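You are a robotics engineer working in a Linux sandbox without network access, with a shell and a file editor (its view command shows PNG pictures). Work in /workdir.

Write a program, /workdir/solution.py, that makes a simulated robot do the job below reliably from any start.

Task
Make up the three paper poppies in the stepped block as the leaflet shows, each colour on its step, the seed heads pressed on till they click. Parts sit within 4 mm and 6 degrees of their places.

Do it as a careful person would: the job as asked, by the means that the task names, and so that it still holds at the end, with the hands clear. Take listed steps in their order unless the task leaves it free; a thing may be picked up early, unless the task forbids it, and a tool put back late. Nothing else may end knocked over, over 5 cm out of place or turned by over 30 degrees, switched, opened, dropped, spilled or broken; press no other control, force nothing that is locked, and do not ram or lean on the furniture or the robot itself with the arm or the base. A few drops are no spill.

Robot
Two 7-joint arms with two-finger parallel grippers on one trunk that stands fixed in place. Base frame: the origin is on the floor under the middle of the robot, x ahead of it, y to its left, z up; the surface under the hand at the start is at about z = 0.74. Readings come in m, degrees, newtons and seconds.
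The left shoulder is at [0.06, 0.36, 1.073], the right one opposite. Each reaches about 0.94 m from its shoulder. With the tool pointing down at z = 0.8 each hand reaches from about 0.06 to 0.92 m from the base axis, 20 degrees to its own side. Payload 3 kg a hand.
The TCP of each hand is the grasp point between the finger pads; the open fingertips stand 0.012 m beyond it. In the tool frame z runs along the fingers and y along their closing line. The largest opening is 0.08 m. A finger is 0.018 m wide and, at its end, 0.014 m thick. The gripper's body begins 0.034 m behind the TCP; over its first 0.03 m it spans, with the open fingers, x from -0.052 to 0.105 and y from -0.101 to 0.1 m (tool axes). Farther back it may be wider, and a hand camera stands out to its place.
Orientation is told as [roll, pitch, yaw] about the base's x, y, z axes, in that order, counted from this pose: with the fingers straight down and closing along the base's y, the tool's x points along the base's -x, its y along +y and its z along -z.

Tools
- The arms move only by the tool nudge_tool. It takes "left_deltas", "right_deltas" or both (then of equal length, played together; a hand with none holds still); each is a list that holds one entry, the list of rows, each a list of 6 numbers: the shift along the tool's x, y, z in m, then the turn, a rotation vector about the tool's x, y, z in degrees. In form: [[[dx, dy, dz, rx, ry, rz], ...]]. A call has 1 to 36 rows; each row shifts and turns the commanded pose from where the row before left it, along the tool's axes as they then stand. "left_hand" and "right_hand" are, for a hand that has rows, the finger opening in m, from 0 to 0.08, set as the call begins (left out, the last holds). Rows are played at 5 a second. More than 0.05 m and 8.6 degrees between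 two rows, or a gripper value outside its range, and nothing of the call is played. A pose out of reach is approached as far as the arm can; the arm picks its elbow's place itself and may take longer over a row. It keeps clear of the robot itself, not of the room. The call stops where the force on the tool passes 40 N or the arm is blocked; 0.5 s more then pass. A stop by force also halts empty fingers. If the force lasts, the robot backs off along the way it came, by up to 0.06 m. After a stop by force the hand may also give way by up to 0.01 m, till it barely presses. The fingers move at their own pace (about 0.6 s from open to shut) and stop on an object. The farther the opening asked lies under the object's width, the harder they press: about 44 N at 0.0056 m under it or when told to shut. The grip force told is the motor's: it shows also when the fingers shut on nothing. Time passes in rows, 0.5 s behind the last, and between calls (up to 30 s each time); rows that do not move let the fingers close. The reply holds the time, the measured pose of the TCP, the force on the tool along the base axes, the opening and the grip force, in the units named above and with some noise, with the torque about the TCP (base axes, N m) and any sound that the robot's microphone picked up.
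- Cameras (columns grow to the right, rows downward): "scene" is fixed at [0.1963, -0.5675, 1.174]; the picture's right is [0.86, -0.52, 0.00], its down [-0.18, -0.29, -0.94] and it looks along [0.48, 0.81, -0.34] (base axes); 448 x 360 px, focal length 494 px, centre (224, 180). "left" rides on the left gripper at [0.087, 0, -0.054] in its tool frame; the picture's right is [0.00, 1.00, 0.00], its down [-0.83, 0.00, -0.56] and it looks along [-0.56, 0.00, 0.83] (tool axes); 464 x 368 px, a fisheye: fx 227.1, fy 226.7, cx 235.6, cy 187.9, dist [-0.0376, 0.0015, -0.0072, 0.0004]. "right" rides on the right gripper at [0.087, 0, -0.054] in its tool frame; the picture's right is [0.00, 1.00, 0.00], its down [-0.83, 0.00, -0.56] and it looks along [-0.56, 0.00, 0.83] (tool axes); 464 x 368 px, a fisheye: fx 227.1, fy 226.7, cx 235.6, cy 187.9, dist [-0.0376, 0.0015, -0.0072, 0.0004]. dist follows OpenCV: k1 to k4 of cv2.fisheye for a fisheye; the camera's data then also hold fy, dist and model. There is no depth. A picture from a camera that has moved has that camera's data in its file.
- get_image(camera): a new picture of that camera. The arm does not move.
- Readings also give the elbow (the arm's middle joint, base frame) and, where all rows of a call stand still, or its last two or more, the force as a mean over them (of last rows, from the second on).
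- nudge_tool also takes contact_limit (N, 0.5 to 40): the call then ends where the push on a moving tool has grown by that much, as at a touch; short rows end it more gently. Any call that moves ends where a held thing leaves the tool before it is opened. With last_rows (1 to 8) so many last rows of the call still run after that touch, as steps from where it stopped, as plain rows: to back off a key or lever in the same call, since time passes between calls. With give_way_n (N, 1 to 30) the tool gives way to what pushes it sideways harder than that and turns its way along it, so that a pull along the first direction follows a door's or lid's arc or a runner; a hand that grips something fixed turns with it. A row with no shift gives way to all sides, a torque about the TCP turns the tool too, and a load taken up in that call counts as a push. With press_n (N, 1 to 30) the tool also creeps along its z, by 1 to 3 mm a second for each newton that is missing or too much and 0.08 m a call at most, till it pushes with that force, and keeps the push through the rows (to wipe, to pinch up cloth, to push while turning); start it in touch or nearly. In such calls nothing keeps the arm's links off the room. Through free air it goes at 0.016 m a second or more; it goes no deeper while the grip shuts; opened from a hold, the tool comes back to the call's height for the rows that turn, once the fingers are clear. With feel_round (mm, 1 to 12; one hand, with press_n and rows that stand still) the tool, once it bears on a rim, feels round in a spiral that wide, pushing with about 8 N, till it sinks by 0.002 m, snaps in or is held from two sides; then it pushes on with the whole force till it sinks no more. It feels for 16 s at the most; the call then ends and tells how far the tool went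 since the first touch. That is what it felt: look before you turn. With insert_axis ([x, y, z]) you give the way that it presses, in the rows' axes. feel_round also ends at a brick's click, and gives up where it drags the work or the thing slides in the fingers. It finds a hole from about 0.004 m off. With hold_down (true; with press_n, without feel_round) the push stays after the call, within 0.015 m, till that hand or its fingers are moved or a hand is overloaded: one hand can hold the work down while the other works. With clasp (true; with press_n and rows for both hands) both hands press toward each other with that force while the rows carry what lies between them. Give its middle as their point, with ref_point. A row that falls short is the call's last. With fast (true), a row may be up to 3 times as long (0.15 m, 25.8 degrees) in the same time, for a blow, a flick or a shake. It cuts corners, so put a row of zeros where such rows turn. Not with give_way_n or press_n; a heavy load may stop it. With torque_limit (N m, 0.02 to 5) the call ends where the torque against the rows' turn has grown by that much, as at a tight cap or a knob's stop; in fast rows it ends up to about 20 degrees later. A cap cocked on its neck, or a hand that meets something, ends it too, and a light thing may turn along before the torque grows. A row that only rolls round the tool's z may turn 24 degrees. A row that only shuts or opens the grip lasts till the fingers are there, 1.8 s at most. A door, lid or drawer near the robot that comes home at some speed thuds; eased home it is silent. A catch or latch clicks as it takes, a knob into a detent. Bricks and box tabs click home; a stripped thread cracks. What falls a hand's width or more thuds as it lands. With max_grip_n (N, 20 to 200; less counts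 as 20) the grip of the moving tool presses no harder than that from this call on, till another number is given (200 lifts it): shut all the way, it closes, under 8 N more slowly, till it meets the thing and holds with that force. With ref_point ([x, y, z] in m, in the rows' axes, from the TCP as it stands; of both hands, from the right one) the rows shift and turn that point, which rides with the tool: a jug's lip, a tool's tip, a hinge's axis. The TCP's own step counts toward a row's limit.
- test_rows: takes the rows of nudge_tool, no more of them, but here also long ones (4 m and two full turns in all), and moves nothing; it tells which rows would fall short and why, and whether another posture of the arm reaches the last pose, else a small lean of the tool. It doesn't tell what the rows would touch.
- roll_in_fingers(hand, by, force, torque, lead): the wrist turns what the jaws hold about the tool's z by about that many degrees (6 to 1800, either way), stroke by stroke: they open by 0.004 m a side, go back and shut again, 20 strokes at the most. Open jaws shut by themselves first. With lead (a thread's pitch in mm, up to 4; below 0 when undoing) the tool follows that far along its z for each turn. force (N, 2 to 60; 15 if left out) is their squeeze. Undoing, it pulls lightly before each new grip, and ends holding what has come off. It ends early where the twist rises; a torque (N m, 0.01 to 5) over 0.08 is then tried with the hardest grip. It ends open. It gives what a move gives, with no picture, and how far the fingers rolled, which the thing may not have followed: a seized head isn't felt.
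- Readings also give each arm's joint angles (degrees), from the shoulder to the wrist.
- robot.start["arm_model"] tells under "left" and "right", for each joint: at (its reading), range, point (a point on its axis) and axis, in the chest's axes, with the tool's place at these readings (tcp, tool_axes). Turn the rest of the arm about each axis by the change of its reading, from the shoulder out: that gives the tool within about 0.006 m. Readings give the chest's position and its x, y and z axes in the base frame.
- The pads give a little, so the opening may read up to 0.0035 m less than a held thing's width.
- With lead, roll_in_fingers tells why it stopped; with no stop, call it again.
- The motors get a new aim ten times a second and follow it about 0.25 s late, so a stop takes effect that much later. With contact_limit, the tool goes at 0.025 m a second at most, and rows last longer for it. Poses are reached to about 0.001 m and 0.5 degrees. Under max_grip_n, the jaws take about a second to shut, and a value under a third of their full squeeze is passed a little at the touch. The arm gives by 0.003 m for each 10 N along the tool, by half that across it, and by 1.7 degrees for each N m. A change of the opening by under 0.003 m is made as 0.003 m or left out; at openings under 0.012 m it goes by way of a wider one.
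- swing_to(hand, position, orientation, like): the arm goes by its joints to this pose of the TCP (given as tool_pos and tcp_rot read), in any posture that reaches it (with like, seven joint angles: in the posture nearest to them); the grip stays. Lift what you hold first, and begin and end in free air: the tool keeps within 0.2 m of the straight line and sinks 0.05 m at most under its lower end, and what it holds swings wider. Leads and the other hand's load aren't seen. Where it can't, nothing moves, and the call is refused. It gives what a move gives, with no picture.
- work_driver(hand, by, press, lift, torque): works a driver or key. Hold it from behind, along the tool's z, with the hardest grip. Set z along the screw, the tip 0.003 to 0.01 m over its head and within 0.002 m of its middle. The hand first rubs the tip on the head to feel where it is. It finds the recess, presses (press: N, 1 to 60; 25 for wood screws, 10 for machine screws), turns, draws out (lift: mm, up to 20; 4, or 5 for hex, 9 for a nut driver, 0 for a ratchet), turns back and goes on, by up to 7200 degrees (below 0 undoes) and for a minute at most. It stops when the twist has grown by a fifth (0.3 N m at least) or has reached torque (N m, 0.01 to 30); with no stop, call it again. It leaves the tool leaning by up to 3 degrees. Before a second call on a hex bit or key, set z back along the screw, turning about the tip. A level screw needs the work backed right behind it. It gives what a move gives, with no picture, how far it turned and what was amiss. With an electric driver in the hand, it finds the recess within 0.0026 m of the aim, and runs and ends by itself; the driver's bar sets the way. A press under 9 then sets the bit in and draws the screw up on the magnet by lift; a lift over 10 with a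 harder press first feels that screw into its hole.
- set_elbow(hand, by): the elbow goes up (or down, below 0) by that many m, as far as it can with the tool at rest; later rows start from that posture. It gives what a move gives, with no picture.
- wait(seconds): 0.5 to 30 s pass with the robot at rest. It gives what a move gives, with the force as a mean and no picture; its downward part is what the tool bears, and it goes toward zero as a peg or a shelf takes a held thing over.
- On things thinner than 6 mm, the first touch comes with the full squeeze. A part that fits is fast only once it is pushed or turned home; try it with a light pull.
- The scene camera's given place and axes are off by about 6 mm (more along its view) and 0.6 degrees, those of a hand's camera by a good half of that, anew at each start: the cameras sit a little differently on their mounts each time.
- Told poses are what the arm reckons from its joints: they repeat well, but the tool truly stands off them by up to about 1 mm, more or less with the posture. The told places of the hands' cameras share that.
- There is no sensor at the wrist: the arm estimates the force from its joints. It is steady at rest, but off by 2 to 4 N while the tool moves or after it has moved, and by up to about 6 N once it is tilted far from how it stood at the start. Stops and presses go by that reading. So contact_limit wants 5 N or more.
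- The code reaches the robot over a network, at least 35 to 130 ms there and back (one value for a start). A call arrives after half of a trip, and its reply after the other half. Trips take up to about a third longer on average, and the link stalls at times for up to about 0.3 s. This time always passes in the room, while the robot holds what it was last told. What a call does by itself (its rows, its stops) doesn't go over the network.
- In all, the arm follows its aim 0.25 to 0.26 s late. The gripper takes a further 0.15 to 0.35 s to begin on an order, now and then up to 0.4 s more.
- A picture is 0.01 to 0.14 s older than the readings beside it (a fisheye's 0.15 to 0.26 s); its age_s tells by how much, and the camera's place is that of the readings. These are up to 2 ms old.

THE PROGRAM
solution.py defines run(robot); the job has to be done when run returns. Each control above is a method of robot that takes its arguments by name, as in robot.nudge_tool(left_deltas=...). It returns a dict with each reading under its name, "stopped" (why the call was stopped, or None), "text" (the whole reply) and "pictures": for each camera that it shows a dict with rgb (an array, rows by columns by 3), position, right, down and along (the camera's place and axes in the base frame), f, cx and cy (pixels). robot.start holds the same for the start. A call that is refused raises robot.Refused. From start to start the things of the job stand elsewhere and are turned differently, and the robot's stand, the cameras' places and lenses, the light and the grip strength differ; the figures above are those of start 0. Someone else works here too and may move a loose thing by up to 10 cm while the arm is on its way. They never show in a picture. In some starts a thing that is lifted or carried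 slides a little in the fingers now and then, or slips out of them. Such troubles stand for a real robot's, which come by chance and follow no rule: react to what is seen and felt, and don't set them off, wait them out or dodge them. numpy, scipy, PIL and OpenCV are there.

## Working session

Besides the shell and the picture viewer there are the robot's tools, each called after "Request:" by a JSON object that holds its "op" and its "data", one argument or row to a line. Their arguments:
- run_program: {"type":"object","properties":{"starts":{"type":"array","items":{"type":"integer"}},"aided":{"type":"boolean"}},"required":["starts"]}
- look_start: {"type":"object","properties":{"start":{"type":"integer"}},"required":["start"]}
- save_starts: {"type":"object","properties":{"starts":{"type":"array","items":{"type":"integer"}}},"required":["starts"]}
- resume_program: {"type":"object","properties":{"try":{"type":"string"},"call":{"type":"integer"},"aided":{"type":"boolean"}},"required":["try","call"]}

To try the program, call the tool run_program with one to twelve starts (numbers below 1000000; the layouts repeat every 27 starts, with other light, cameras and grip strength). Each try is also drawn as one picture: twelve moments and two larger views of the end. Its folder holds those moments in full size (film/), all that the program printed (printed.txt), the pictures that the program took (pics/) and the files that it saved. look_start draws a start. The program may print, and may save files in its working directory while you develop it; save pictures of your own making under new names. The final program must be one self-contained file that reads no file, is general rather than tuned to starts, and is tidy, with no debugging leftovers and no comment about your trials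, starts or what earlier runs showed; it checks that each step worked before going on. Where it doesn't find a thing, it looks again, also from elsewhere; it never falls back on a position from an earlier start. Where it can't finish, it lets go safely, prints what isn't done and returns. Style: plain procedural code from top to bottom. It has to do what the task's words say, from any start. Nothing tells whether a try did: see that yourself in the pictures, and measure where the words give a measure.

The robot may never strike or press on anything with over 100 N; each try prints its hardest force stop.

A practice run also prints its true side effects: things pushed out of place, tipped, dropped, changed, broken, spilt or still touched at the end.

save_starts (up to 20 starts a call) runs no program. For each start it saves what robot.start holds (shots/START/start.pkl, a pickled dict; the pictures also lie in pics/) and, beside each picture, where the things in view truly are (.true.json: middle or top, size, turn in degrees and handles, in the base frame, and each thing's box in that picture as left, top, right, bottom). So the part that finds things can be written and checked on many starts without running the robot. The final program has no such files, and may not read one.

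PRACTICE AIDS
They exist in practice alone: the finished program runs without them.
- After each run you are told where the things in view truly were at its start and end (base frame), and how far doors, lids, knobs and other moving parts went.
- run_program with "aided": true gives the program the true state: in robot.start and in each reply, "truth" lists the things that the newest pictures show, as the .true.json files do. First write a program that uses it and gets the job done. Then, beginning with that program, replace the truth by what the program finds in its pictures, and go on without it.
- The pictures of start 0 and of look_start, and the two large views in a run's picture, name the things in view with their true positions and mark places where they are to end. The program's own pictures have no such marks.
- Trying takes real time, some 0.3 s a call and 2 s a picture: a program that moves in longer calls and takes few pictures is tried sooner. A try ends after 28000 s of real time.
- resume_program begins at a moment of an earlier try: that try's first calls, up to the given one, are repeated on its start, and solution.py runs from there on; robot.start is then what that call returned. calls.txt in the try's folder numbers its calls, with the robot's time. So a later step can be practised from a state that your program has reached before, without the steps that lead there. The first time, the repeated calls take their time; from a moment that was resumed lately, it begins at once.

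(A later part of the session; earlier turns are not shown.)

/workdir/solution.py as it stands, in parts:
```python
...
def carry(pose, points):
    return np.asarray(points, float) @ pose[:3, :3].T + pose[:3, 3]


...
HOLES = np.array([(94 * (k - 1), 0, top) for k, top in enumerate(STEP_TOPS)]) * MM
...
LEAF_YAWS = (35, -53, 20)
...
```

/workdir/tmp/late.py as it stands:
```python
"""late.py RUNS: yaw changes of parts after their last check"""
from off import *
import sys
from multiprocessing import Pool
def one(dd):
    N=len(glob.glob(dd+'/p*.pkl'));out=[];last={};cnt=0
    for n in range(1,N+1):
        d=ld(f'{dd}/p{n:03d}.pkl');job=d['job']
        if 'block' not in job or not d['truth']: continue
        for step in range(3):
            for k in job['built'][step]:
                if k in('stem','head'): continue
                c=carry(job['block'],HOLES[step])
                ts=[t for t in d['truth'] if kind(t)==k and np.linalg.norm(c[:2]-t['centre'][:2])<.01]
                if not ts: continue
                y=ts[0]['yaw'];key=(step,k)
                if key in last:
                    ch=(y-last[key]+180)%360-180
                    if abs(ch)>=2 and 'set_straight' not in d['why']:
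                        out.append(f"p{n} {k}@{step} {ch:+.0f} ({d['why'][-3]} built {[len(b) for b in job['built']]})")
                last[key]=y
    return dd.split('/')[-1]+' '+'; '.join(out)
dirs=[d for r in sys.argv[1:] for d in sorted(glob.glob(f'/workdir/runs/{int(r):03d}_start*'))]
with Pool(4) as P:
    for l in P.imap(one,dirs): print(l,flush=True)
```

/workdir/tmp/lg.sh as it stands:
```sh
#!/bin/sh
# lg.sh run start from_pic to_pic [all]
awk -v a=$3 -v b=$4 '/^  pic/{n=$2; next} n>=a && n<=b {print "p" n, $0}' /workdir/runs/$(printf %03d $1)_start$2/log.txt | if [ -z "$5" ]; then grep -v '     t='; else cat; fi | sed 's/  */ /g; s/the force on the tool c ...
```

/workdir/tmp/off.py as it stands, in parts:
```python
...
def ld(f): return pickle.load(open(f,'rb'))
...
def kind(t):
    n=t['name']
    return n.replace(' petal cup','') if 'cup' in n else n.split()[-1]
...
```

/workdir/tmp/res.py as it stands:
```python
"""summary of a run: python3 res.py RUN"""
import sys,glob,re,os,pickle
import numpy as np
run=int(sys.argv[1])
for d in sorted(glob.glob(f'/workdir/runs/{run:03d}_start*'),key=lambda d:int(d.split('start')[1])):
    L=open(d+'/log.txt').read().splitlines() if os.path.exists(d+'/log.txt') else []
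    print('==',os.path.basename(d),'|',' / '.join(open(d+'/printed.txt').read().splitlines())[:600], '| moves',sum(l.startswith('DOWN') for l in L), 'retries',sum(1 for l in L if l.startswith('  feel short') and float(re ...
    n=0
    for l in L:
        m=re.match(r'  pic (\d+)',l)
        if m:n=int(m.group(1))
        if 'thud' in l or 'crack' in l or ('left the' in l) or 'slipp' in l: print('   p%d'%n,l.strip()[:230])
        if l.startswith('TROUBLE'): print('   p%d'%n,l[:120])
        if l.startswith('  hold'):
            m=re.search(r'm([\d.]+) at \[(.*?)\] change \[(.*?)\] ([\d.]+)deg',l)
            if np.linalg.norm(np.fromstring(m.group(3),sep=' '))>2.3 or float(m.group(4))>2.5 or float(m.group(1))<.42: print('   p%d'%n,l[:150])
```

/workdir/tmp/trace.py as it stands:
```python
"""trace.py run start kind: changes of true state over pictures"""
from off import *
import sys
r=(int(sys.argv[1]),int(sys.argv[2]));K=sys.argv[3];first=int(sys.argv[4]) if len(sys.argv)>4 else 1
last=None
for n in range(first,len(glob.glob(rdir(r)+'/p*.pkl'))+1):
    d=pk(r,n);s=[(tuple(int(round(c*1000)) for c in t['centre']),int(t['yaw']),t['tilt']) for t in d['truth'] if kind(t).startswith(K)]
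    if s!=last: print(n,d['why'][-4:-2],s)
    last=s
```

Request:
{"op": "run_program", "data": {
  "starts": [132,133,134,135,136,137,138,139,140,141,142,143],
  "aided": true
}}

```text
start 132: the program ran to its end; ended at 991 s after 655 calls; force stops 0; side effects: none; picture: runs/052_start132/film.png
truly, at the start (base frame, m): stepped block middle [0.64, 0.212, 0.767], turned -80.0 degrees; poppy stem middle [0.796, 0.027, 0.814], turned -97.0 degrees; leaf collar middle [0.397, 0.281, 0.751], turned 115.0 degrees; large orange petal cup middle [0.503, -0.095, 0.754], turned 107.0 degrees; small orange petal cup middle [0.782, 0.356, 0.753], turned 129.0 degrees; poppy stem middle [0.789, -0.024, 0.814], turned -97.0 degrees; leaf collar middle [0.529, 0.186, 0.751], turned -63.0 degrees; large yellow petal cup middle [0.626, 0.463, 0.754], turned -67.0 degrees; small yellow petal cup middle [0.79, 0.146, 0.753], turned -49.0 degrees; poppy stem middle [0.783, -0.076, 0.814], turned -97.0 degrees; leaf collar middle [0.448, 0.409, 0.751], turned 148.0 degrees; large pink petal cup middle [0.768, 0.473, 0.754], turned 149.0 degrees; small pink petal cup middle [0.787, 0.242, 0.753], turned -10.0 degrees; seed head middle [0.515, 0.274, 0.749], turned -105.0 degrees; seed head middle [0.69, -0.109, 0.749], turned 6.0 degrees; seed head middle [0.666, 0.018, 0.749], turned 131.0 degrees
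truly, at the end (base frame, m): stepped block middle [0.64, 0.212, 0.767], turned -80.0 degrees; poppy stem middle [0.657, 0.12, 0.814], turned -90.0 degrees; leaf collar middle [0.657, 0.12, 0.807], turned 120.0 degrees; large orange petal cup middle [0.623, 0.304, 0.896], turned 137.0 degrees; small orange petal cup middle [0.623, 0.304, 0.903], turned 136.0 degrees; poppy stem middle [0.64, 0.212, 0.826], turned -88.0 degrees; leaf collar middle [0.624, 0.304, 0.831], turned -45.0 degrees; large yellow petal cup middle [0.64, 0.212, 0.884], turned -79.0 degrees; small yellow petal cup middle [0.64, 0.212, 0.891], turned -46.0 degrees; poppy stem middle [0.624, 0.304, 0.838], turned -73.0 degrees; leaf collar middle [0.64, 0.212, 0.819], turned 46.0 degrees; large pink petal cup middle [0.657, 0.119, 0.872], turned -7.0 degrees; small pink petal cup middle [0.657, 0.12, 0.879], turned -43.0 degrees; seed head middle [0.64, 0.212, 0.902], turned -64.0 degrees; seed head middle [0.657, 0.12, 0.89], turned -73.0 degrees; seed head middle [0.624, 0.304, 0.914], turned -51.0 degrees
collar: the collar is not where it was
The three poppies are made up.
cpu 39 pics 145 calls 457

start 133: the program ran to its end; ended at 945 s after 624 calls; force stops 0; side effects: none; picture: runs/052_start133/film.png
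truly, at the start (base frame, m): stepped block middle [0.665, 0.263, 0.767], turned -93.0 degrees; poppy stem middle [0.76, 0.058, 0.814], turned -94.0 degrees; leaf collar middle [0.459, 0.425, 0.751], turned 81.0 degrees; large orange petal cup middle [0.659, -0.036, 0.754], turned 83.0 degrees; small orange petal cup middle [0.797, 0.444, 0.753], turned 114.0 degrees; poppy stem middle [0.756, 0.006, 0.814], turned -94.0 degrees; leaf collar middle [0.508, 0.311, 0.751], turned -179.0 degrees; large yellow petal cup middle [0.56, 0.386, 0.754], turned 175.0 degrees; small yellow petal cup middle [0.764, 0.146, 0.753], turned -134.0 degrees; poppy stem middle [0.752, -0.046, 0.814], turned -94.0 degrees; leaf collar middle [0.494, 0.155, 0.751], turned -118.0 degrees; large pink petal cup middle [0.616, 0.516, 0.754], turned -91.0 degrees; small pink petal cup middle [0.777, 0.283, 0.753], turned -118.0 degrees; seed head middle [0.512, -0.09, 0.749], turned 76.0 degrees; seed head middle [0.824, 0.007, 0.749], turned -132.0 degrees; seed head middle [0.617, 0.077, 0.749], turned -136.0 degrees
truly, at the end (base frame, m): stepped block middle [0.665, 0.263, 0.767], turned -93.0 degrees; poppy stem middle [0.66, 0.169, 0.814], turned -83.0 degrees; leaf collar middle [0.665, 0.264, 0.819], turned 34.0 degrees; large orange petal cup middle [0.669, 0.358, 0.896], turned 123.0 degrees; small orange petal cup middle [0.669, 0.358, 0.903], turned 123.0 degrees; poppy stem middle [0.665, 0.263, 0.826], turned -82.0 degrees; leaf collar middle [0.669, 0.357, 0.831], turned 122.0 degrees; large yellow petal cup middle [0.665, 0.264, 0.884], turned 125.0 degrees; small yellow petal cup middle [0.665, 0.264, 0.891], turned -59.0 degrees; poppy stem middle [0.669, 0.357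, 0.838], turned -83.0 degrees; leaf collar middle [0.66, 0.169, 0.807], turned -74.0 degrees; large pink petal cup middle [0.66, 0.17, 0.872], turned -164.0 degrees; small pink petal cup middle [0.66, 0.17, 0.879], turned -149.0 degrees; seed head middle [0.665, 0.263, 0.903], turned -28.0 degrees; seed head middle [0.66, 0.169, 0.89], turned -76.0 degrees; seed head middle [0.669, 0.357, 0.914], turned -68.0 degrees
The three poppies are made up.
cpu 33 pics 135 calls 442

start 134: the program ran to its end; ended at 883 s after 615 calls; force stops 0; side effects: none; picture: runs/052_start134/film.png
truly, at the start (base frame, m): stepped block middle [0.629, 0.242, 0.767], turned -81.0 degrees; poppy stem middle [0.784, 0.005, 0.814], turned -82.0 degrees; leaf collar middle [0.495, 0.401, 0.751], turned -18.0 degrees; large orange petal cup middle [0.677, -0.006, 0.754], turned 169.0 degrees; small orange petal cup middle [0.733, 0.377, 0.753], turned -5.0 degrees; poppy stem middle [0.791, -0.047, 0.814], turned -82.0 degrees; leaf collar middle [0.513, 0.296, 0.751], turned -28.0 degrees; large yellow petal cup middle [0.554, 0.558, 0.754], turned 170.0 degrees; small yellow petal cup middle [0.76, 0.11, 0.753], turned -79.0 degrees; poppy stem middle [0.798, -0.098, 0.814], turned -82.0 degrees; leaf collar middle [0.484, 0.204, 0.751], turned -64.0 degrees; large pink petal cup middle [0.709, 0.478, 0.754], turned 15.0 degrees; small pink petal cup middle [0.755, 0.291, 0.753], turned -26.0 degrees; seed head middle [0.529, 0.08, 0.749], turned 65.0 degrees; seed head middle [0.572, 0.048, 0.749], turned 83.0 degrees; seed head middle [0.561, -0.04, 0.749], turned 87.0 degrees
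truly, at the end (base frame, m): stepped block middle [0.629, 0.242, 0.767], turned -81.0 degrees; poppy stem middle [0.643, 0.15, 0.814], turned -90.0 degrees; leaf collar middle [0.628, 0.242, 0.819], turned -134.0 degrees; large orange petal cup middle [0.615, 0.335, 0.896], turned -151.0 degrees; small orange petal cup middle [0.615, 0.336, 0.903], turned 42.0 degrees; poppy stem middle [0.629, 0.243, 0.826], turned -76.0 degrees; leaf collar middle [0.615, 0.335, 0.831], turned -48.0 degrees; large yellow petal cup middle [0.629, 0.242, 0.884], turned 134.0 degrees; small yellow petal cup middle [0.629, 0.242, 0.891], turned 45.0 degrees; poppy stem middle [0.615, 0.335, 0.838], turned -57.0 degrees; leaf collar middle [0.643, 0.15, 0.807], turned -53.0 degrees; large pink petal cup middle [0.643, 0.149, 0.872], turned -82.0 degrees; small pink petal cup middle [0.643, 0.15, 0.879], turned -46.0 degrees; seed head middle [0.643, 0.15, 0.89], turned -80.0 degrees; seed head middle [0.615, 0.335, 0.914], turned -52.0 degrees; seed head middle [0.629, 0.242, 0.902], turned -60.0 degrees
The three poppies are made up.
cpu 30 pics 132 calls 445

start 135: the program ran to its end; ended at 979 s after 656 calls; force stops 0; side effects: none; picture: runs/052_start135/film.png
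truly, at the start (base frame, m): stepped block middle [0.649, 0.236, 0.767], turned -93.0 degrees; poppy stem middle [0.783, 0.013, 0.814], turned -85.0 degrees; leaf collar middle [0.482, 0.094, 0.751], turned -173.0 degrees; large orange petal cup middle [0.643, 0.011, 0.754], turned 101.0 degrees; small orange petal cup middle [0.758, 0.451, 0.753], turned -163.0 degrees; poppy stem middle [0.787, -0.038, 0.814], turned -85.0 degrees; leaf collar middle [0.545, 0.006, 0.751], turned 119.0 degrees; large yellow petal cup middle [0.441, 0.45, 0.754], turned 124.0 degrees; small yellow petal cup middle [0.538, 0.256, 0.753], turned 4.0 degrees; poppy stem middle [0.792, -0.09, 0.814], turned -85.0 degrees; leaf collar middle [0.408, 0.226, 0.751], turned 86.0 degrees; large pink petal cup middle [0.647, 0.482, 0.754], turned 48.0 degrees; small pink petal cup middle [0.766, 0.222, 0.753], turned -37.0 degrees; seed head middle [0.523, 0.334, 0.749], turned 15.0 degrees; seed head middle [0.505, 0.157, 0.749], turned 93.0 degrees; seed head middle [0.551, -0.087, 0.749], turned -5.0 degrees
truly, at the end (base frame, m): stepped block middle [0.649, 0.236, 0.767], turned -93.0 degrees; poppy stem middle [0.644, 0.143, 0.814], turned -88.0 degrees; leaf collar middle [0.648, 0.236, 0.819], turned -145.0 degrees; large orange petal cup middle [0.654, 0.331, 0.896], turned 124.0 degrees; small orange petal cup middle [0.654, 0.331, 0.903], turned -60.0 degrees; poppy stem middle [0.649, 0.236, 0.826], turned -87.0 degrees; leaf collar middle [0.654, 0.33, 0.831], turned 123.0 degrees; large yellow petal cup middle [0.649, 0.236, 0.884], turned 124.0 degrees; small yellow petal cup middle [0.649, 0.237, 0.891], turned -58.0 degrees; poppy stem middle [0.654, 0.33, 0.838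], turned -56.0 degrees; leaf collar middle [0.644, 0.142, 0.807], turned 108.0 degrees; large pink petal cup middle [0.644, 0.143, 0.872], turned 54.0 degrees; small pink petal cup middle [0.644, 0.143, 0.879], turned -55.0 degrees; seed head middle [0.654, 0.33, 0.914], turned -44.0 degrees; seed head middle [0.644, 0.143, 0.89], turned -47.0 degrees; seed head middle [0.649, 0.236, 0.902], turned -39.0 degrees
The three poppies are made up.
cpu 33 pics 133 calls 483

start 136: the program ran to its end; ended at 840 s after 568 calls; force stops 0; side effects: none; picture: runs/052_start136/film.png
truly, at the start (base frame, m): stepped block middle [0.621, 0.311, 0.767], turned -87.0 degrees; poppy stem middle [0.799, 0.007, 0.814], turned -83.0 degrees; leaf collar middle [0.729, 0.297, 0.751], turned -134.0 degrees; large orange petal cup middle [0.647, -0.074, 0.754], turned -10.0 degrees; small orange petal cup middle [0.765, 0.39, 0.753], turned -70.0 degrees; poppy stem middle [0.806, -0.045, 0.814], turned -83.0 degrees; leaf collar middle [0.746, 0.1, 0.751], turned 95.0 degrees; large yellow petal cup middle [0.435, 0.523, 0.754], turned -127.0 degrees; small yellow petal cup middle [0.448, 0.225, 0.753], turned 1.0 degrees; poppy stem middle [0.812, -0.096, 0.814], turned -83.0 degrees; leaf collar middle [0.473, 0.104, 0.751], turned 80.0 degrees; large pink petal cup middle [0.744, 0.508, 0.754], turned -19.0 degrees; small pink petal cup middle [0.791, 0.2, 0.753], turned -174.0 degrees; seed head middle [0.647, 0.093, 0.749], turned 93.0 degrees; seed head middle [0.55, 0.04, 0.749], turned -90.0 degrees; seed head middle [0.393, 0.159, 0.749], turned -152.0 degrees
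truly, at the end (base frame, m): stepped block middle [0.621, 0.311, 0.767], turned -87.0 degrees; poppy stem middle [0.626, 0.217, 0.814], turned -80.0 degrees; leaf collar middle [0.62, 0.311, 0.819], turned 39.0 degrees; large orange petal cup middle [0.615, 0.405, 0.896], turned 56.0 degrees; small orange petal cup middle [0.615, 0.405, 0.903], turned 36.0 degrees; poppy stem middle [0.621, 0.311, 0.826], turned -80.0 degrees; leaf collar middle [0.615, 0.405, 0.831], turned 127.0 degrees; large yellow petal cup middle [0.621, 0.312, 0.884], turned -158.0 degrees; small yellow petal cup middle [0.621, 0.311, 0.891], turned 41.0 degrees; poppy stem middle [0.615, 0.405, 0.838], turned -68.0 degrees; leaf collar middle [0.626, 0.217, 0.807], turned 113.0 degrees; large pink petal cup middle [0.626, 0.218, 0.872], turned -160.0 degrees; small pink petal cup middle [0.626, 0.218, 0.879], turned 128.0 degrees; seed head middle [0.626, 0.217, 0.89], turned -57.0 degrees; seed head middle [0.615, 0.405, 0.914], turned -30.0 degrees; seed head middle [0.621, 0.311, 0.902], turned -57.0 degrees
The three poppies are made up.
cpu 29 pics 127 calls 403

start 137: the program ran to its end; ended at 879 s after 589 calls; force stops 0; side effects: none; picture: runs/052_start137/film.png
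truly, at the start (base frame, m): stepped block middle [0.642, 0.259, 0.767], turned -98.0 degrees; poppy stem middle [0.772, 0.055, 0.814], turned -97.0 degrees; leaf collar middle [0.473, 0.33, 0.751], turned 64.0 degrees; large orange petal cup middle [0.664, -0.001, 0.754], turned -1.0 degrees; small orange petal cup middle [0.747, 0.267, 0.753], turned 95.0 degrees; poppy stem middle [0.766, 0.003, 0.814], turned -97.0 degrees; leaf collar middle [0.457, 0.089, 0.751], turned -24.0 degrees; large yellow petal cup middle [0.568, 0.503, 0.754], turned 25.0 degrees; small yellow petal cup middle [0.567, 0.061, 0.753], turned 162.0 degrees; poppy stem middle [0.759, -0.048, 0.814], turned -97.0 degrees; leaf collar middle [0.677, -0.11, 0.751], turned -3.0 degrees; large pink petal cup middle [0.727, 0.484, 0.754], turned -142.0 degrees; small pink petal cup middle [0.741, 0.179, 0.753], turned -93.0 degrees; seed head middle [0.81, -0.121, 0.749], turned 21.0 degrees; seed head middle [0.457, -0.045, 0.749], turned 69.0 degrees; seed head middle [0.654, 0.073, 0.749], turned 44.0 degrees
truly, at the end (base frame, m): stepped block middle [0.642, 0.259, 0.767], turned -98.0 degrees; poppy stem middle [0.629, 0.166, 0.814], turned -46.0 degrees; leaf collar middle [0.629, 0.166, 0.807], turned 101.0 degrees; large orange petal cup middle [0.655, 0.352, 0.896], turned 47.0 degrees; small orange petal cup middle [0.655, 0.352, 0.903], turned 29.0 degrees; poppy stem middle [0.642, 0.259, 0.826], turned -61.0 degrees; leaf collar middle [0.642, 0.259, 0.819], turned 29.0 degrees; large yellow petal cup middle [0.642, 0.26, 0.884], turned -27.0 degrees; small yellow petal cup middle [0.642, 0.26, 0.891], turned 117.0 degrees; poppy stem middle [0.655, 0.352, 0.838],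 turned -87.0 degrees; leaf collar middle [0.655, 0.352, 0.831], turned -63.0 degrees; large pink petal cup middle [0.63, 0.166, 0.872], turned 47.0 degrees; small pink petal cup middle [0.629, 0.166, 0.879], turned 28.0 degrees; seed head middle [0.655, 0.352, 0.914], turned -76.0 degrees; seed head middle [0.642, 0.259, 0.902], turned -53.0 degrees; seed head middle [0.629, 0.166, 0.89], turned -58.0 degrees
The three poppies are made up.
cpu 34 pics 128 calls 426

start 138: the program ran to its end; ended at 1030 s after 673 calls; force stops 0; side effects: none; picture: runs/052_start138/film.png
truly, at the start (base frame, m): stepped block middle [0.673, 0.23, 0.767], turned -83.0 degrees; poppy stem middle [0.835, 0.061, 0.814], turned -85.0 degrees; leaf collar middle [0.529, 0.2, 0.751], turned 72.0 degrees; large orange petal cup middle [0.559, -0.118, 0.754], turned -38.0 degrees; small orange petal cup middle [0.815, 0.207, 0.753], turned 93.0 degrees; poppy stem middle [0.84, 0.009, 0.814], turned -85.0 degrees; leaf collar middle [0.696, 0.439, 0.751], turned -177.0 degrees; large yellow petal cup middle [0.39, 0.405, 0.754], turned 47.0 degrees; small yellow petal cup middle [0.686, -0.108, 0.753], turned -57.0 degrees; poppy stem middle [0.845, -0.043, 0.814], turned -85.0 degrees; leaf collar middle [0.355, 0.188, 0.751], turned 10.0 degrees; large pink petal cup middle [0.581, 0.499, 0.754], turned 108.0 degrees; small pink petal cup middle [0.553, 0.349, 0.753], turned 17.0 degrees; seed head middle [0.685, 0.03, 0.749], turned -45.0 degrees; seed head middle [0.76, -0.037, 0.749], turned 55.0 degrees; seed head middle [0.578, 0.083, 0.749], turned -143.0 degrees
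truly, at the end (base frame, m): stepped block middle [0.673, 0.23, 0.767], turned -83.0 degrees; poppy stem middle [0.685, 0.137, 0.814], turned -93.0 degrees; leaf collar middle [0.685, 0.137, 0.807], turned 118.0 degrees; large orange petal cup middle [0.661, 0.324, 0.896], turned -11.0 degrees; small orange petal cup middle [0.661, 0.323, 0.903], turned 42.0 degrees; poppy stem middle [0.673, 0.23, 0.826], turned -81.0 degrees; leaf collar middle [0.673, 0.231, 0.819], turned 45.0 degrees; large yellow petal cup middle [0.673, 0.23, 0.884], turned 61.0 degrees; small yellow petal cup middle [0.673, 0.23, 0.891], turned -46.0 degrees; poppy stem middle [0.661, 0.323, 0.838], turned -92.0 degrees; leaf collar middle [0.661, 0.323, 0.831], turned -48.0 degrees; large pink petal cup middle [0.685, 0.137, 0.872], turned 62.0 degrees; small pink petal cup middle [0.685, 0.137, 0.879], turned -47.0 degrees; seed head middle [0.673, 0.23, 0.902], turned -62.0 degrees; seed head middle [0.661, 0.323, 0.914], turned -53.0 degrees; seed head middle [0.685, 0.137, 0.89], turned -61.0 degrees
stem: the collar is not where it was
The three poppies are made up.
cpu 42 pics 147 calls 476

start 139: the program ran to its end; ended at 959 s after 619 calls; force stops 0; side effects: none; picture: runs/052_start139/film.png
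truly, at the start (base frame, m): stepped block middle [0.692, 0.354, 0.767], turned 74.0 degrees; poppy stem middle [0.829, 0.204, 0.814], turned -91.0 degrees; leaf collar middle [0.525, 0.429, 0.751], turned -37.0 degrees; large orange petal cup middle [0.682, 0.131, 0.754], turned -102.0 degrees; small orange petal cup middle [0.834, 0.44, 0.753], turned -56.0 degrees; poppy stem middle [0.828, 0.152, 0.814], turned -91.0 degrees; leaf collar middle [0.428, 0.121, 0.751], turned 40.0 degrees; large yellow petal cup middle [0.654, 0.569, 0.754], turned -9.0 degrees; small yellow petal cup middle [0.502, 0.29, 0.753], turned 30.0 degrees; poppy stem middle [0.827, 0.1, 0.814], turned -91.0 degrees; leaf collar middle [0.577, 0.014, 0.751], turned 50.0 degrees; large pink petal cup middle [0.796, 0.572, 0.754], turned 129.0 degrees; small pink petal cup middle [0.835, 0.282, 0.753], turned -145.0 degrees; seed head middle [0.586, 0.11, 0.749], turned -177.0 degrees; seed head middle [0.863, 0.009, 0.749], turned 49.0 degrees; seed head middle [0.77, 0.004, 0.749], turned -109.0 degrees
truly, at the end (base frame, m): stepped block middle [0.692, 0.354, 0.767], turned 74.0 degrees; poppy stem middle [0.718, 0.445, 0.814], turned -17.0 degrees; leaf collar middle [0.717, 0.445, 0.807], turned -86.0 degrees; large orange petal cup middle [0.667, 0.264, 0.896], turned -143.0 degrees; small orange petal cup middle [0.667, 0.264, 0.903], turned -161.0 degrees; poppy stem middle [0.692, 0.354, 0.826], turned -62.0 degrees; leaf collar middle [0.693, 0.354, 0.819], turned -159.0 degrees; large yellow petal cup middle [0.692, 0.354, 0.884], turned 3.0 degrees; small yellow petal cup middle [0.692, 0.354, 0.891], turned 22.0 degrees; poppy stem middle [0.667, 0.264, 0.838],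 turned -107.0 degrees; leaf collar middle [0.667, 0.264, 0.831], turned 109.0 degrees; large pink petal cup middle [0.718, 0.445, 0.872], turned 2.0 degrees; small pink petal cup middle [0.718, 0.445, 0.879], turned -159.0 degrees; seed head middle [0.667, 0.264, 0.914], turned -61.0 degrees; seed head middle [0.718, 0.445, 0.89], turned -37.0 degrees; seed head middle [0.692, 0.354, 0.902], turned -49.0 degrees
collar: the collar is not where it was
The three poppies are made up.
cpu 39 pics 140 calls 434

start 140: the program ran to its end; ended at 999 s after 639 calls; force stops 0; side effects: none; picture: runs/052_start140/film.png
truly, at the start (base frame, m): stepped block middle [0.68, 0.242, 0.767], turned -85.0 degrees; poppy stem middle [0.809, 0.121, 0.814], turned -97.0 degrees; leaf collar middle [0.575, 0.375, 0.751], turned -95.0 degrees; large orange petal cup middle [0.664, -0.002, 0.754], turned -168.0 degrees; small orange petal cup middle [0.779, 0.492, 0.753], turned -52.0 degrees; poppy stem middle [0.803, 0.069, 0.814], turned -97.0 degrees; leaf collar middle [0.476, 0.515, 0.751], turned 66.0 degrees; large yellow petal cup middle [0.573, 0.628, 0.754], turned -169.0 degrees; small yellow petal cup middle [0.533, 0.206, 0.753], turned 174.0 degrees; poppy stem middle [0.796, 0.018, 0.814], turned -97.0 degrees; leaf collar middle [0.44, 0.158, 0.751], turned 99.0 degrees; large pink petal cup middle [0.648, 0.505, 0.754], turned -17.0 degrees; small pink petal cup middle [0.783, 0.251, 0.753], turned 32.0 degrees; seed head middle [0.516, 0.27, 0.749], turned 151.0 degrees; seed head middle [0.455, 0.369, 0.749], turned 58.0 degrees; seed head middle [0.87, -0.109, 0.749], turned 125.0 degrees
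truly, at the end (base frame, m): stepped block middle [0.68, 0.242, 0.767], turned -85.0 degrees; poppy stem middle [0.68, 0.242, 0.826], turned 172.0 degrees; leaf collar middle [0.68, 0.241, 0.819], turned -138.0 degrees; large orange petal cup middle [0.672, 0.336, 0.896], turned -158.0 degrees; small orange petal cup middle [0.672, 0.335, 0.903], turned 132.0 degrees; poppy stem middle [0.688, 0.148, 0.814], turned -47.0 degrees; leaf collar middle [0.672, 0.335, 0.831], turned 131.0 degrees; large yellow petal cup middle [0.68, 0.242, 0.884], turned 132.0 degrees; small yellow petal cup middle [0.681, 0.242, 0.891], turned 131.0 degrees; poppy stem middle [0.672, 0.335, 0.838], turned -108.0 degrees; leaf collar middle [0.688, 0.148, 0.807], turned 115.0 degrees; large pink petal cup middle [0.688, 0.148, 0.872], turned -156.0 degrees; small pink petal cup middle [0.688, 0.148, 0.879], turned 41.0 degrees; seed head middle [0.688, 0.148, 0.89], turned -59.0 degrees; seed head middle [0.68, 0.242, 0.902], turned -64.0 degrees; seed head middle [0.672, 0.335, 0.914], turned -49.0 degrees
The three poppies are made up.
cpu 33 pics 136 calls 457

start 141: the program ran to its end; ended at 1001 s after 645 calls; force stops 0; side effects: none; picture: runs/052_start141/film.png
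truly, at the start (base frame, m): stepped block middle [0.681, 0.224, 0.767], turned -91.0 degrees; poppy stem middle [0.803, 0.057, 0.814], turned -103.0 degrees; leaf collar middle [0.523, 0.334, 0.751], turned 26.0 degrees; large orange petal cup middle [0.497, -0.082, 0.754], turned -92.0 degrees; small orange petal cup middle [0.803, 0.43, 0.753], turned 122.0 degrees; poppy stem middle [0.792, 0.006, 0.814], turned -103.0 degrees; leaf collar middle [0.503, 0.241, 0.751], turned 80.0 degrees; large yellow petal cup middle [0.44, 0.486, 0.754], turned -157.0 degrees; small yellow petal cup middle [0.782, 0.151, 0.753], turned -79.0 degrees; poppy stem middle [0.781, -0.045, 0.814], turned -103.0 degrees; leaf collar middle [0.463, 0.076, 0.751], turned -99.0 degrees; large pink petal cup middle [0.687, 0.478, 0.754], turned -28.0 degrees; small pink petal cup middle [0.656, 0.034, 0.753], turned 11.0 degrees; seed head middle [0.554, 0.125, 0.749], turned 138.0 degrees; seed head middle [0.442, 0.159, 0.749], turned 89.0 degrees; seed head middle [0.877, -0.052, 0.749], turned 9.0 degrees
truly, at the end (base frame, m): stepped block middle [0.681, 0.224, 0.767], turned -91.0 degrees; poppy stem middle [0.68, 0.13, 0.814], turned -89.0 degrees; leaf collar middle [0.682, 0.319, 0.831], turned -55.0 degrees; large orange petal cup middle [0.682, 0.319, 0.896], turned -18.0 degrees; small orange petal cup middle [0.682, 0.319, 0.903], turned 36.0 degrees; poppy stem middle [0.681, 0.224, 0.826], turned -88.0 degrees; leaf collar middle [0.679, 0.13, 0.807], turned 108.0 degrees; large yellow petal cup middle [0.681, 0.224, 0.884], turned -162.0 degrees; small yellow petal cup middle [0.68, 0.224, 0.891], turned -145.0 degrees; poppy stem middle [0.682, 0.318, 0.838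], turned -104.0 degrees; leaf collar middle [0.681, 0.224, 0.819], turned -145.0 degrees; large pink petal cup middle [0.68, 0.13, 0.872], turned -92.0 degrees; small pink petal cup middle [0.68, 0.13, 0.879], turned 35.0 degrees; seed head middle [0.681, 0.224, 0.902], turned -57.0 degrees; seed head middle [0.68, 0.13, 0.89], turned -60.0 degrees; seed head middle [0.682, 0.318, 0.914], turned -36.0 degrees
collar: the collar is not where it was
The three poppies are made up.
cpu 42 pics 146 calls 451

start 142: the program ran to its end; ended at 841 s after 577 calls; force stops 0; side effects: none; picture: runs/052_start142/film.png
truly, at the start (base frame, m): stepped block middle [0.571, 0.294, 0.767], turned 92.0 degrees; poppy stem middle [0.808, 0.116, 0.814], turned -88.0 degrees; leaf collar middle [0.439, 0.358, 0.751], turned 124.0 degrees; large orange petal cup middle [0.455, 0.15, 0.754], turned -90.0 degrees; small orange petal cup middle [0.803, 0.456, 0.753], turned 32.0 degrees; poppy stem middle [0.81, 0.064, 0.814], turned -88.0 degrees; leaf collar middle [0.496, 0.021, 0.751], turned -103.0 degrees; large yellow petal cup middle [0.498, 0.501, 0.754], turned 76.0 degrees; small yellow petal cup middle [0.733, -0.054, 0.753], turned 5.0 degrees; poppy stem middle [0.813, 0.013, 0.814], turned -88.0 degrees; leaf collar middle [0.589, -0.053, 0.751], turned 21.0 degrees; large pink petal cup middle [0.691, 0.451, 0.754], turned 19.0 degrees; small pink petal cup middle [0.789, 0.242, 0.753], turned -150.0 degrees; seed head middle [0.574, 0.014, 0.749], turned -19.0 degrees; seed head middle [0.412, 0.282, 0.749], turned -62.0 degrees; seed head middle [0.566, 0.099, 0.749], turned -152.0 degrees
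truly, at the end (base frame, m): stepped block middle [0.571, 0.294, 0.767], turned 92.0 degrees; poppy stem middle [0.567, 0.388, 0.814], turned -85.0 degrees; leaf collar middle [0.566, 0.387, 0.807], turned 112.0 degrees; large orange petal cup middle [0.574, 0.2, 0.896], turned -52.0 degrees; small orange petal cup middle [0.574, 0.2, 0.903], turned 34.0 degrees; poppy stem middle [0.571, 0.294, 0.826], turned -85.0 degrees; leaf collar middle [0.571, 0.294, 0.819], turned -142.0 degrees; large yellow petal cup middle [0.571, 0.294, 0.884], turned 20.0 degrees; small yellow petal cup middle [0.571, 0.294, 0.891], turned 39.0 degrees; poppy stem middle [0.574, 0.2, 0.838], turned -115.0 degrees; leaf collar middle [0.574, 0.2, 0.831], turned 127.0 degrees; large pink petal cup middle [0.567, 0.387, 0.872], turned 20.0 degrees; small pink petal cup middle [0.567, 0.387, 0.879], turned 126.0 degrees; seed head middle [0.574, 0.2, 0.914], turned -58.0 degrees; seed head middle [0.571, 0.294, 0.902], turned -64.0 degrees; seed head middle [0.567, 0.388, 0.89], turned -53.0 degrees
The three poppies are made up.
cpu 31 pics 128 calls 406

start 143: the program ran to its end; ended at 897 s after 589 calls; force stops 0; side effects: none; picture: runs/052_start143/film.png
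truly, at the start (base frame, m): stepped block middle [0.726, 0.308, 0.767], turned -88.0 degrees; poppy stem middle [0.82, 0.062, 0.814], turned -79.0 degrees; leaf collar middle [0.539, 0.381, 0.751], turned -18.0 degrees; large orange petal cup middle [0.51, 0.208, 0.754], turned 105.0 degrees; small orange petal cup middle [0.601, 0.642, 0.753], turned 5.0 degrees; poppy stem middle [0.83, 0.011, 0.814], turned -79.0 degrees; leaf collar middle [0.831, 0.174, 0.751], turned -148.0 degrees; large yellow petal cup middle [0.506, 0.485, 0.754], turned -59.0 degrees; small yellow petal cup middle [0.731, -0.07, 0.753], turned 80.0 degrees; poppy stem middle [0.84, -0.04, 0.814], turned -79.0 degrees; leaf collar middle [0.571, 0.07, 0.751], turned 131.0 degrees; large pink petal cup middle [0.686, 0.534, 0.754], turned -84.0 degrees; small pink petal cup middle [0.814, 0.499, 0.753], turned -81.0 degrees; seed head middle [0.606, 0.314, 0.749], turned -60.0 degrees; seed head middle [0.61, -0.012, 0.749], turned -59.0 degrees; seed head middle [0.618, 0.229, 0.749], turned 27.0 degrees
truly, at the end (base frame, m): stepped block middle [0.726, 0.308, 0.767], turned -88.0 degrees; poppy stem middle [0.729, 0.214, 0.814], turned -77.0 degrees; leaf collar middle [0.724, 0.402, 0.831], turned -53.0 degrees; large orange petal cup middle [0.724, 0.402, 0.896], turned 129.0 degrees; small orange petal cup middle [0.723, 0.402, 0.903], turned -53.0 degrees; poppy stem middle [0.726, 0.308, 0.826], turned -77.0 degrees; leaf collar middle [0.726, 0.308, 0.819], turned 38.0 degrees; large yellow petal cup middle [0.726, 0.308, 0.884], turned -88.0 degrees; small yellow petal cup middle [0.726, 0.308, 0.891], turned 127.0 degrees; poppy stem middle [0.723, 0.402, 0.838],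 turned -62.0 degrees; leaf collar middle [0.729, 0.214, 0.807], turned 111.0 degrees; large pink petal cup middle [0.729, 0.214, 0.872], turned -86.0 degrees; small pink petal cup middle [0.729, 0.214, 0.879], turned 38.0 degrees; seed head middle [0.729, 0.214, 0.89], turned -46.0 degrees; seed head middle [0.724, 0.402, 0.914], turned -44.0 degrees; seed head middle [0.726, 0.308, 0.902], turned -34.0 degrees
The three poppies are made up.
cpu 30 pics 130 calls 416
```

```bash
cd /workdir && ls runs | tail -13 | tr '\n' ' ' && wc -l solution.py && cd tmp && cat > fin.py <<'EOF'
"""fin.py RUNS: final yaw errors (collar, large, small) from the last aided picture"""
from off import *
import sys
for run in sys.argv[1:]:
  for dd in sorted(glob.glob(f'/workdir/runs/{int(run):03d}_start*'),key=lambda d:int(d.split('start')[1])):
    fs=sorted(glob.glob(dd+'/p*.pkl'));T={}
    for f in fs[-30:]:
        d=ld(f)
        for t in d['truth']:
            if kind(t)=='block': B=t
        for t in d['truth']:
            for s in range(3):
                if np.linalg.norm(t['centre'][:2]-carry(d['job']['block'],HOLES[s])[:2])<.006: T[kind(t).split()[0],s]=t
    o=[]
    for k,per in(('collar',180),('large',72),('small',90)):
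        o.append([round((T[k,s]['yaw']-B['yaw']-{'collar':LEAF_YAWS[s],'large':0,'small':36}[k]+per/2)%per-per/2) if (k,s) in T else None for s in range(3)])
    bad=any(v is None or abs(v)>5 for r in o for v in r)
    print(dd.split('/')[-1],o,'<<<<' if bad else '')
EOF
python3 fin.py 52; python3 late.py 52; python3 res.py 52
```

```text
051_start122 052_start132 052_start133 052_start134 052_start135 052_start136 052_start137 052_start138 052_start139 052_start140 052_start141 052_start142 052_start143 1455 solution.py
052_start132 [[0, -1, 0], [1, 1, 1], [0, -2, 1]] 
052_start133 [[0, 0, -1], [0, 2, 1], [0, -2, -2]] 
052_start134 [[-2, 0, 8], [2, -1, -1], [-3, 0, -1]] <<<<
052_start135 [[1, 1, 1], [1, 1, 3], [-3, -1, 2]] 
052_start136 [[-1, -1, 0], [-1, 1, -1], [-3, 2, -1]] 
052_start137 [[0, 0, -1], [1, -1, 1], [1, -1, 0]] 
052_start138 [[0, 1, 1], [0, 0, 1], [-1, 1, 0]] 
052_start139 [[0, 0, 0], [-1, 1, 0], [-1, 2, 1]] 
052_start140 [[1, 0, 0], [-1, 1, 1], [1, 0, 0]] 
052_start141 [[1, -1, -1], [1, 1, -1], [1, 0, 0]] 
052_start142 [[1, -1, 0], [0, 0, 0], [-4, 1, -2]] 
052_start143 [[0, -1, -1], [1, 0, 2], [-1, -1, 0]] 
052_start132 
052_start133 
052_start134 p115 collar@2 +8 (take_up built [4, 4, 5])
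052_start135 
052_start136 
052_start137 
052_start138 
052_start139 
052_start140 
052_start141 
052_start142 
052_start143 
== 052_start132 | collar: the collar is not where it was / The three poppies are made up. / cpu 39 pics 145 calls 457 | moves 4 retries 0
   p49   hold collar m0.85 at [ 1.1  0.1 18.4] change [0.8 0.1 0.5] 3.1deg est-true [0.1 0.6 0.6] tilt 3.0/3 yaw 111/112.0
   p52 TROUBLE the collar is not where it was match 0.0
== 052_start133 | The three poppies are made up. / cpu 33 pics 135 calls 442 | moves 4 retries 0
   p120   hold head m0.51 at [ 4.3 -0.   2. ] change [-0.3 -0.  -3. ] 0.5deg est-true [ 0.4 -2.4 -0.4] tilt 45.5/50 yaw 90/-57.0
== 052_start134 | The three poppies are made up. / cpu 30 pics 132 calls 445 | moves 3 retries 0
   p39   hold stem m0.74 at [52.7 -0.1 96. ] change [ 1.9 -0.1 -1.6] 1.1deg est-true [-2.4  0.7  1.1] tilt 0.9/1 yaw 23/-57.0
   p45   hold collar m0.76 at [ 0.3  0.1 22.4] change [0.5 0.1 3.1] 0.5deg est-true [-0.4  0.9  0.2] tilt 0.7/0 yaw -71/-70.0
== 052_start135 | The three poppies are made up. / cpu 33 pics 133 calls 483 | moves 4 retries 0
   p41   hold stem m0.99 at [ 37.4  -0.8 105. ] change [-2.3 -0.8  1.5] 1.4deg est-true [-1.8  1.2  0. ] tilt 1.5/0 yaw 27/-57.0
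== 052_start136 | The three poppies are made up. / cpu 29 pics 127 calls 403 | moves 2 retries 0
== 052_start137 | The three poppies are made up. / cpu 34 pics 128 calls 426 | moves 3 retries 0
   p122   hold head m0.58 at [ 4.7 -0.   1.6] change [-0.2 -0.  -3.2] 0.2deg est-true [ 0.5 -2.2 -0.6] tilt 45.2/45 yaw 90/-121.0
== 052_start138 | stem: the collar is not where it was / The three poppies are made up. / cpu 42 pics 147 calls 476 | moves 4 retries 0
   p12 TROUBLE the collar is not where it was match 0.0
== 052_start139 | collar: the collar is not where it was / The three poppies are made up. / cpu 39 pics 140 calls 434 | moves 3 retries 0
   p49 TROUBLE the collar is not where it was match 0.0
== 052_start140 | The three poppies are made up. / cpu 33 pics 136 calls 457 | moves 5 retries 0
   p51   hold collar m0.78 at [ 0.4 -0.1 21.9] change [ 0.1 -0.1  2.6] 0.5deg est-true [-1.   1.   0.5] tilt 0.4/1 yaw 109/109.0
   p112   hold head m0.84 at [4.4 0.  4.1] change [-0.   0.  -1.2] 6.9deg est-true [ 0.3 -0.8 -1.6] tilt 51.7/45 yaw 90/-101.0
== 052_start141 | collar: the collar is not where it was / The three poppies are made up. / cpu 42 pics 146 calls 451 | moves 5 retries 0
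   p45 TROUBLE the collar is not where it was match 0.0
== 052_start142 | The three poppies are made up. / cpu 31 pics 128 calls 406 | moves 3 retries 0
   p113   hold head m0.74 at [3.9 0.  4.6] change [-0.4  0.  -0.4] 4.6deg est-true [ 0.   0.5 -1.1] tilt 49.6/45 yaw 90/-104.0
== 052_start143 | The three poppies are made up. / cpu 30 pics 130 calls 416 | moves 3 retries 0
   p25   hold stem m0.75 at [ 22.9  -0.3 107.6] change [ 2.2 -0.3 -1. ] 1.2deg est-true [-1.4  0.2  0.9] tilt 1.1/1 yaw 2/-77.0
   p39   hold stem m0.73 at [53.2 -0.7 95.9] change [ 1.6 -0.7 -1.5] 1.0deg est-true [-1.8 -0.1  0.8] tilt 0.7/1 yaw 17/-62.0
```

```bash
cd /workdir && tmp/lg.sh 52 134 111 115 all | head -50; cd tmp; for k in collar stem head 'large pink' 'small pink'; do python3 trace.py 52 134 "$k" 111 | head -4; done; echo; cd ..; tmp/lg.sh 44 90 134 138 all | tail -25
```

```text
p111 t=678 l n=3 move [664.8 157.7 939.2] [-0.1, -0.1, -66.6] F [-1.2, 0.0, 0.1] op 0.0169 
p112 hold head m0.97 at [ 0.4 0.2 30.9] change [ 0. 0.2 -0.1] 0.0deg est-true [-0.2 0.1 -1.2] tilt 0.2/0 yaw 69/-79.0
p112 mouth m0.96 [642.1 149.6 882.5] off nominal [0.5 1.2 0.5]
p112 t=680 l n=2 move [642. 148.7 931.6] [-0.1, -0.1, -66.6] F [-1.1, 0.0, -0.8] op 0.0169 
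p112 t=681 l n=3 move [642.2 149. 916.2] [-0.1, -0.1, -66.6] F [-1.2, 0.8, 0.3] op 0.0169 
p112 t=682 l n=6 slip_on [642.5 149. 909.6] [-0.1, -0.1, -66.6] F [-1.0, 1.3, -1.3] op 0.0169 
p112 t=683 l n=2 feel_to [642.4 149.1 907.7] [-0.1, -0.1, -66.6] F [-1.1, 0.9, -1.1] op 0.0169 
p112 feel short [ 0.3 -0. 0.4]
p112 probe head True taps 1 off [0. 0.] err [ 0.1 -0.3 -0.2] z -5.7
p112 t=686 l n=7 set_fingers [642.4 149. 907.7] [0.0, 0.4, -66.6] F [-1.0, 0.8, -0.2] op 0.0219 
p112 t=688 l n=6 move [642.2 149.1 952.9] [0.0, 0.4, -66.6] F [0.3, -0.5, 0.4] op 0.0219 
p113 t=689 l n=2 move [618.3 138.3 952.5] [0.2, 0.3, -66.7] F [-0.1, 0.2, -0.2] op 0.0219 
p114 seated m0.74 head est-true [-1. 0.6 -0.6] tilt 1.0/0 yaw 37/-79.0 miss 0.0
p114 t=692 l n=7 set_fingers [618.5 139.3 953. ] [0.1, 0.3, -66.8] F [-1.1, 0.4, 0.1] op 0.0 
p114 t=693 l n=2 move [642.4 150.1 937.6] [0.1, 0.3, -66.8] F [-0.7, -0.6, -0.4] op 0.0 
p114 t=694 l n=3 move [642.2 150.1 923.7] [0.1, 0.3, -66.8] F [-0.8, 0.2, -0.4] op 0.0 
p114 t=695 l n=4 push [642.3 150.2 921.6] [0.1, 0.3, -66.8] F [-0.3, 0.4, -0.3] op 0.0 
p114 t=696 l n=4 push [642.2 149.7 919.2] [0.1, 0.3, -66.8] F [-0.1, 0.1, 1.0] op 0.0 
p114 t=698 l n=4 push [642.2 149.4 918.6] [0.2, 0.2, -66.8] F [-0.6, 0.8, 2.9] op 0.0 
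p114 t=699 l n=4 push [642.1 148.8 918.4] [0.3, 0.2, -66.8] F [-0.5, 0.8, 6.7] op 0.0 
p114 t=700 l n=4 push [643. 149.8 918.2] [0.4, 0.1, -66.8] F [-1.1, 0.3, 9.3] op 0.0 
p114 t=702 l n=4 push [643. 149.7 918.1] [0.4, 0.0, -66.8] F [-1.0, 0.3, 11.2] op 0.0 
p114 t=703 l n=4 push [642.8 148.9 917.4] [0.5, -0.1, -66.8] F [-1.2, 0.9, 13.6] op 0.0 
p114 t=705 l n=4 push [642.5 149.5 916.4] [0.6, -0.2, -66.8] F [-0.3, 0.9, 16.8] op 0.0 ['heard: snap']
p114 t=706 l n=5 push [641.8 149.7 916.9] [0.4, 0.0, -66.8] F [0.2, 0.7, 7.9] op 0.0 
p114 t=708 l n=5 push [641.1 149.8 917.4] [0.2, 0.2, -66.8] F [0.3, 0.1, 3.5] op 0.0 
p114 t=709 l n=5 push [640.7 150. 919.7] [0.1, 0.3, -66.8] F [-0.5, -0.1, -0.5] op 0.0 
p114 t=711 l n=5 move [642.5 149.2 951.9] [0.1, 0.3, -66.8] F [0.3, 0.7, -1.9] op 0.03 
p114 pressed True ['heard: snap']
p114 TAKE head at [559.3 -56.5 749. ] build=True [(4.0, 'r', 86, 0)]
p114 t=714 l n=13 move [ 418.7 499.7 1049.2] [-0.1, 0.0, 0.0] F [-0.1, -1.5, -0.8] op 0.03 
p114 t=718 r n=13 move [ 560.1 -50.7 1029.5] [-0.2, 0.2, 86.3] F [-0.7, 1.8, 1.8] op 0.0437 
p114 t=721 r n=9 move [559.2 -52. 793.3] [0.2, -0.1, 86.2] F [-1.6, 0.8, -0.6] op 0.0437 
p115 close head v1 m0.96 moved [ 0.2 -2.1 -0.1] est-true [-0.4 -3.1 -0.1] tilt 90.0/90 yaw 86/87.0
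p115 t=722 r n=2 move [559.3 -54.3 788.1] [0.1, -0.1, 86.2] F [-0.7, -0.8, 0.4] op 0.0437 
p115 t=724 r n=10 feel_to [560.1 -54.1 753.2] [0.2, -0.1, 86.2] F [-1.6, 0.4, 1.7] op 0.0437 
p115 feel short [ 0.2 -0. -0.8]
111 ['put_on', 'sight'] [((628, 242, 819), -134, 0), ((615, 335, 831), -48, 0), ((642, 150, 807), -61, 0)]
115 ['g', 'take_up'] [((628, 242, 819), -134, 0), ((615, 335, 831), -48, 0), ((643, 150, 807), -53, 0)]
111 ['put_on', 'sight'] [((643, 149, 814), -90, 0), ((629, 242, 826), -76, 0), ((615, 335, 838), -57, 0)]
122 ['g', 'check_seated'] [((643, 150, 814), -90, 0), ((629, 242, 826), -76, 0), ((615, 335, 838), -57, 0)]
124 ['g', 'take_up'] [((643, 150, 814), -90, 0), ((629, 243, 826), -76, 0), ((615, 335, 838), -57, 0)]
111 ['put_on', 'sight'] [((619, 139, 925), -79, 0), ((572, 48, 749), 83, 90), ((561, -40, 749), 87, 90)]
112 ['put_on', 'sight'] [((665, 158, 925), -79, 0), ((572, 48, 749), 83, 90), ((561, -40, 749), 87, 90)]
113 ['g', 'check_seated'] [((643, 149, 891), -79, 0), ((572, 48, 749), 83, 90), ((561, -40, 749), 87, 90)]
115 ['g', 'take_up'] [((643, 149, 890), -80, 0), ((572, 48, 749), 83, 90), ((561, -40, 749), 87, 90)]
111 ['put_on', 'sight'] [((643, 149, 872), -82, 0)]
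111 ['put_on', 'sight'] [((643, 150, 879), -46, 0)]

p134 t=1011 l n=2 move [ 470.6 53.7 1046.1] [-0.3, -44.9, -90.1] F [-2.6, 0.2, -0.9] op 0.034 
p135 t=1013 l n=5 move [ 450.9 37.2 1027.3] [-0.3, -44.9, -90.1] F [0.0, 1.3, 0.2] op 0.034 
p135 t=1014 l n=6 feel_to [ 451. 24.1 1015. ] [-0.3, -44.9, -90.1] F [-0.9, 2.2, 1.3] op 0.034 
p135 feel short [0.2 0. 0.5]
p135 t=1017 l n=7 set_fingers [ 451. 24.3 1015. ] [-0.5, -45.2, -89.6] F [-1.0, 2.1, 1.2] op 0.0167 
p135 t=1019 r n=7 set_fingers [ 450.9 -0.5 1000. ] [-0.2, -44.7, 90.0] F [-2.8, 3.2, -0.5] op 0.0338 
p135 t=1021 l n=5 move [ 450.8 81.7 1070.8] [-0.5, -45.2, -89.7] F [-0.9, -0.3, -1.3] op 0.0167 
p135 t=1025 r n=19 move [ 421.3 -500.7 1049.2] [0.1, 0.0, 0.2] F [-0.8, 1.0, 0.1] op 0.0338 
p135 PUT head 0 call 554
p135 t=1030 l n=14 move [ 654.2 385. 1029.2] [-0.1, -0.5, -44.9] F [0.1, 0.6, -0.2] op 0.0167 
p135 t=1032 l n=4 move [653.7 384.2 962.7] [0.0, -0.2, -44.9] F [-0.1, 0.9, -0.2] op 0.0167 
p136 t=1033 l n=3 move [689.3 419.3 962.9] [0.0, -0.3, -44.9] F [0.1, 1.0, 0.1] op 0.0167 
p137 hold head m0.95 at [ 0.3 -0.2 31.2] change [-0. -0.2 0.2] 0.1deg est-true [-0.9 1.3 0.2] tilt 0.2/1 yaw 140/-55.0
p137 mouth m0.93 [672. 401.6 906.1] off nominal [ 0.1 -0.3 -0. ]
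p137 t=1034 l n=2 move [671.9 401.8 955.2] [0.0, -0.2, -44.9] F [0.8, 1.0, -0.5] op 0.0167 
p137 t=1035 l n=3 move [672.3 401.7 940.3] [0.0, -0.2, -44.8] F [1.0, 0.6, 0.6] op 0.0167 
p137 t=1037 l n=6 slip_on [672.9 402.1 937.9] [0.2, -0.4, -44.8] F [0.4, 1.2, 9.2] op 0.0167 
p137 t=1038 l n=2 move [671.7 402. 940.9] [0.0, -0.2, -44.8] F [0.2, 1.0, -0.2] op 0.0167 
p137 t=1040 l n=6 slip_on [672.5 401.6 933.7] [0.0, -0.2, -44.8] F [0.1, 0.2, 1.0] op 0.0167 
p137 t=1041 l n=2 feel_to [672.5 401.7 931.6] [0.0, -0.2, -44.8] F [-0.3, 1.2, 1.1] op 0.0167 
p137 feel short [ 0.4 -0.1 -0.5]
p137 probe head True taps 2 off [-0.6 0.6] err [ 0.1 -0.2 0. ] z -6.3
p137 t=1043 l n=7 set_fingers [672.5 401.7 931.7] [0.0, -0.2, -44.8] F [-0.3, 1.2, 1.3] op 0.0219 
p137 t=1045 l n=6 move [672.6 401.3 976.2] [0.0, -0.3, -44.8] F [0.4, 0.6, -0.9] op 0.0219 
p138 t=1046 l n=2 move [654.6 384.3 976.7] [0.1, -0.3, -44.9] F [0.9, 1.8, -1.2] op 0.0219 
```

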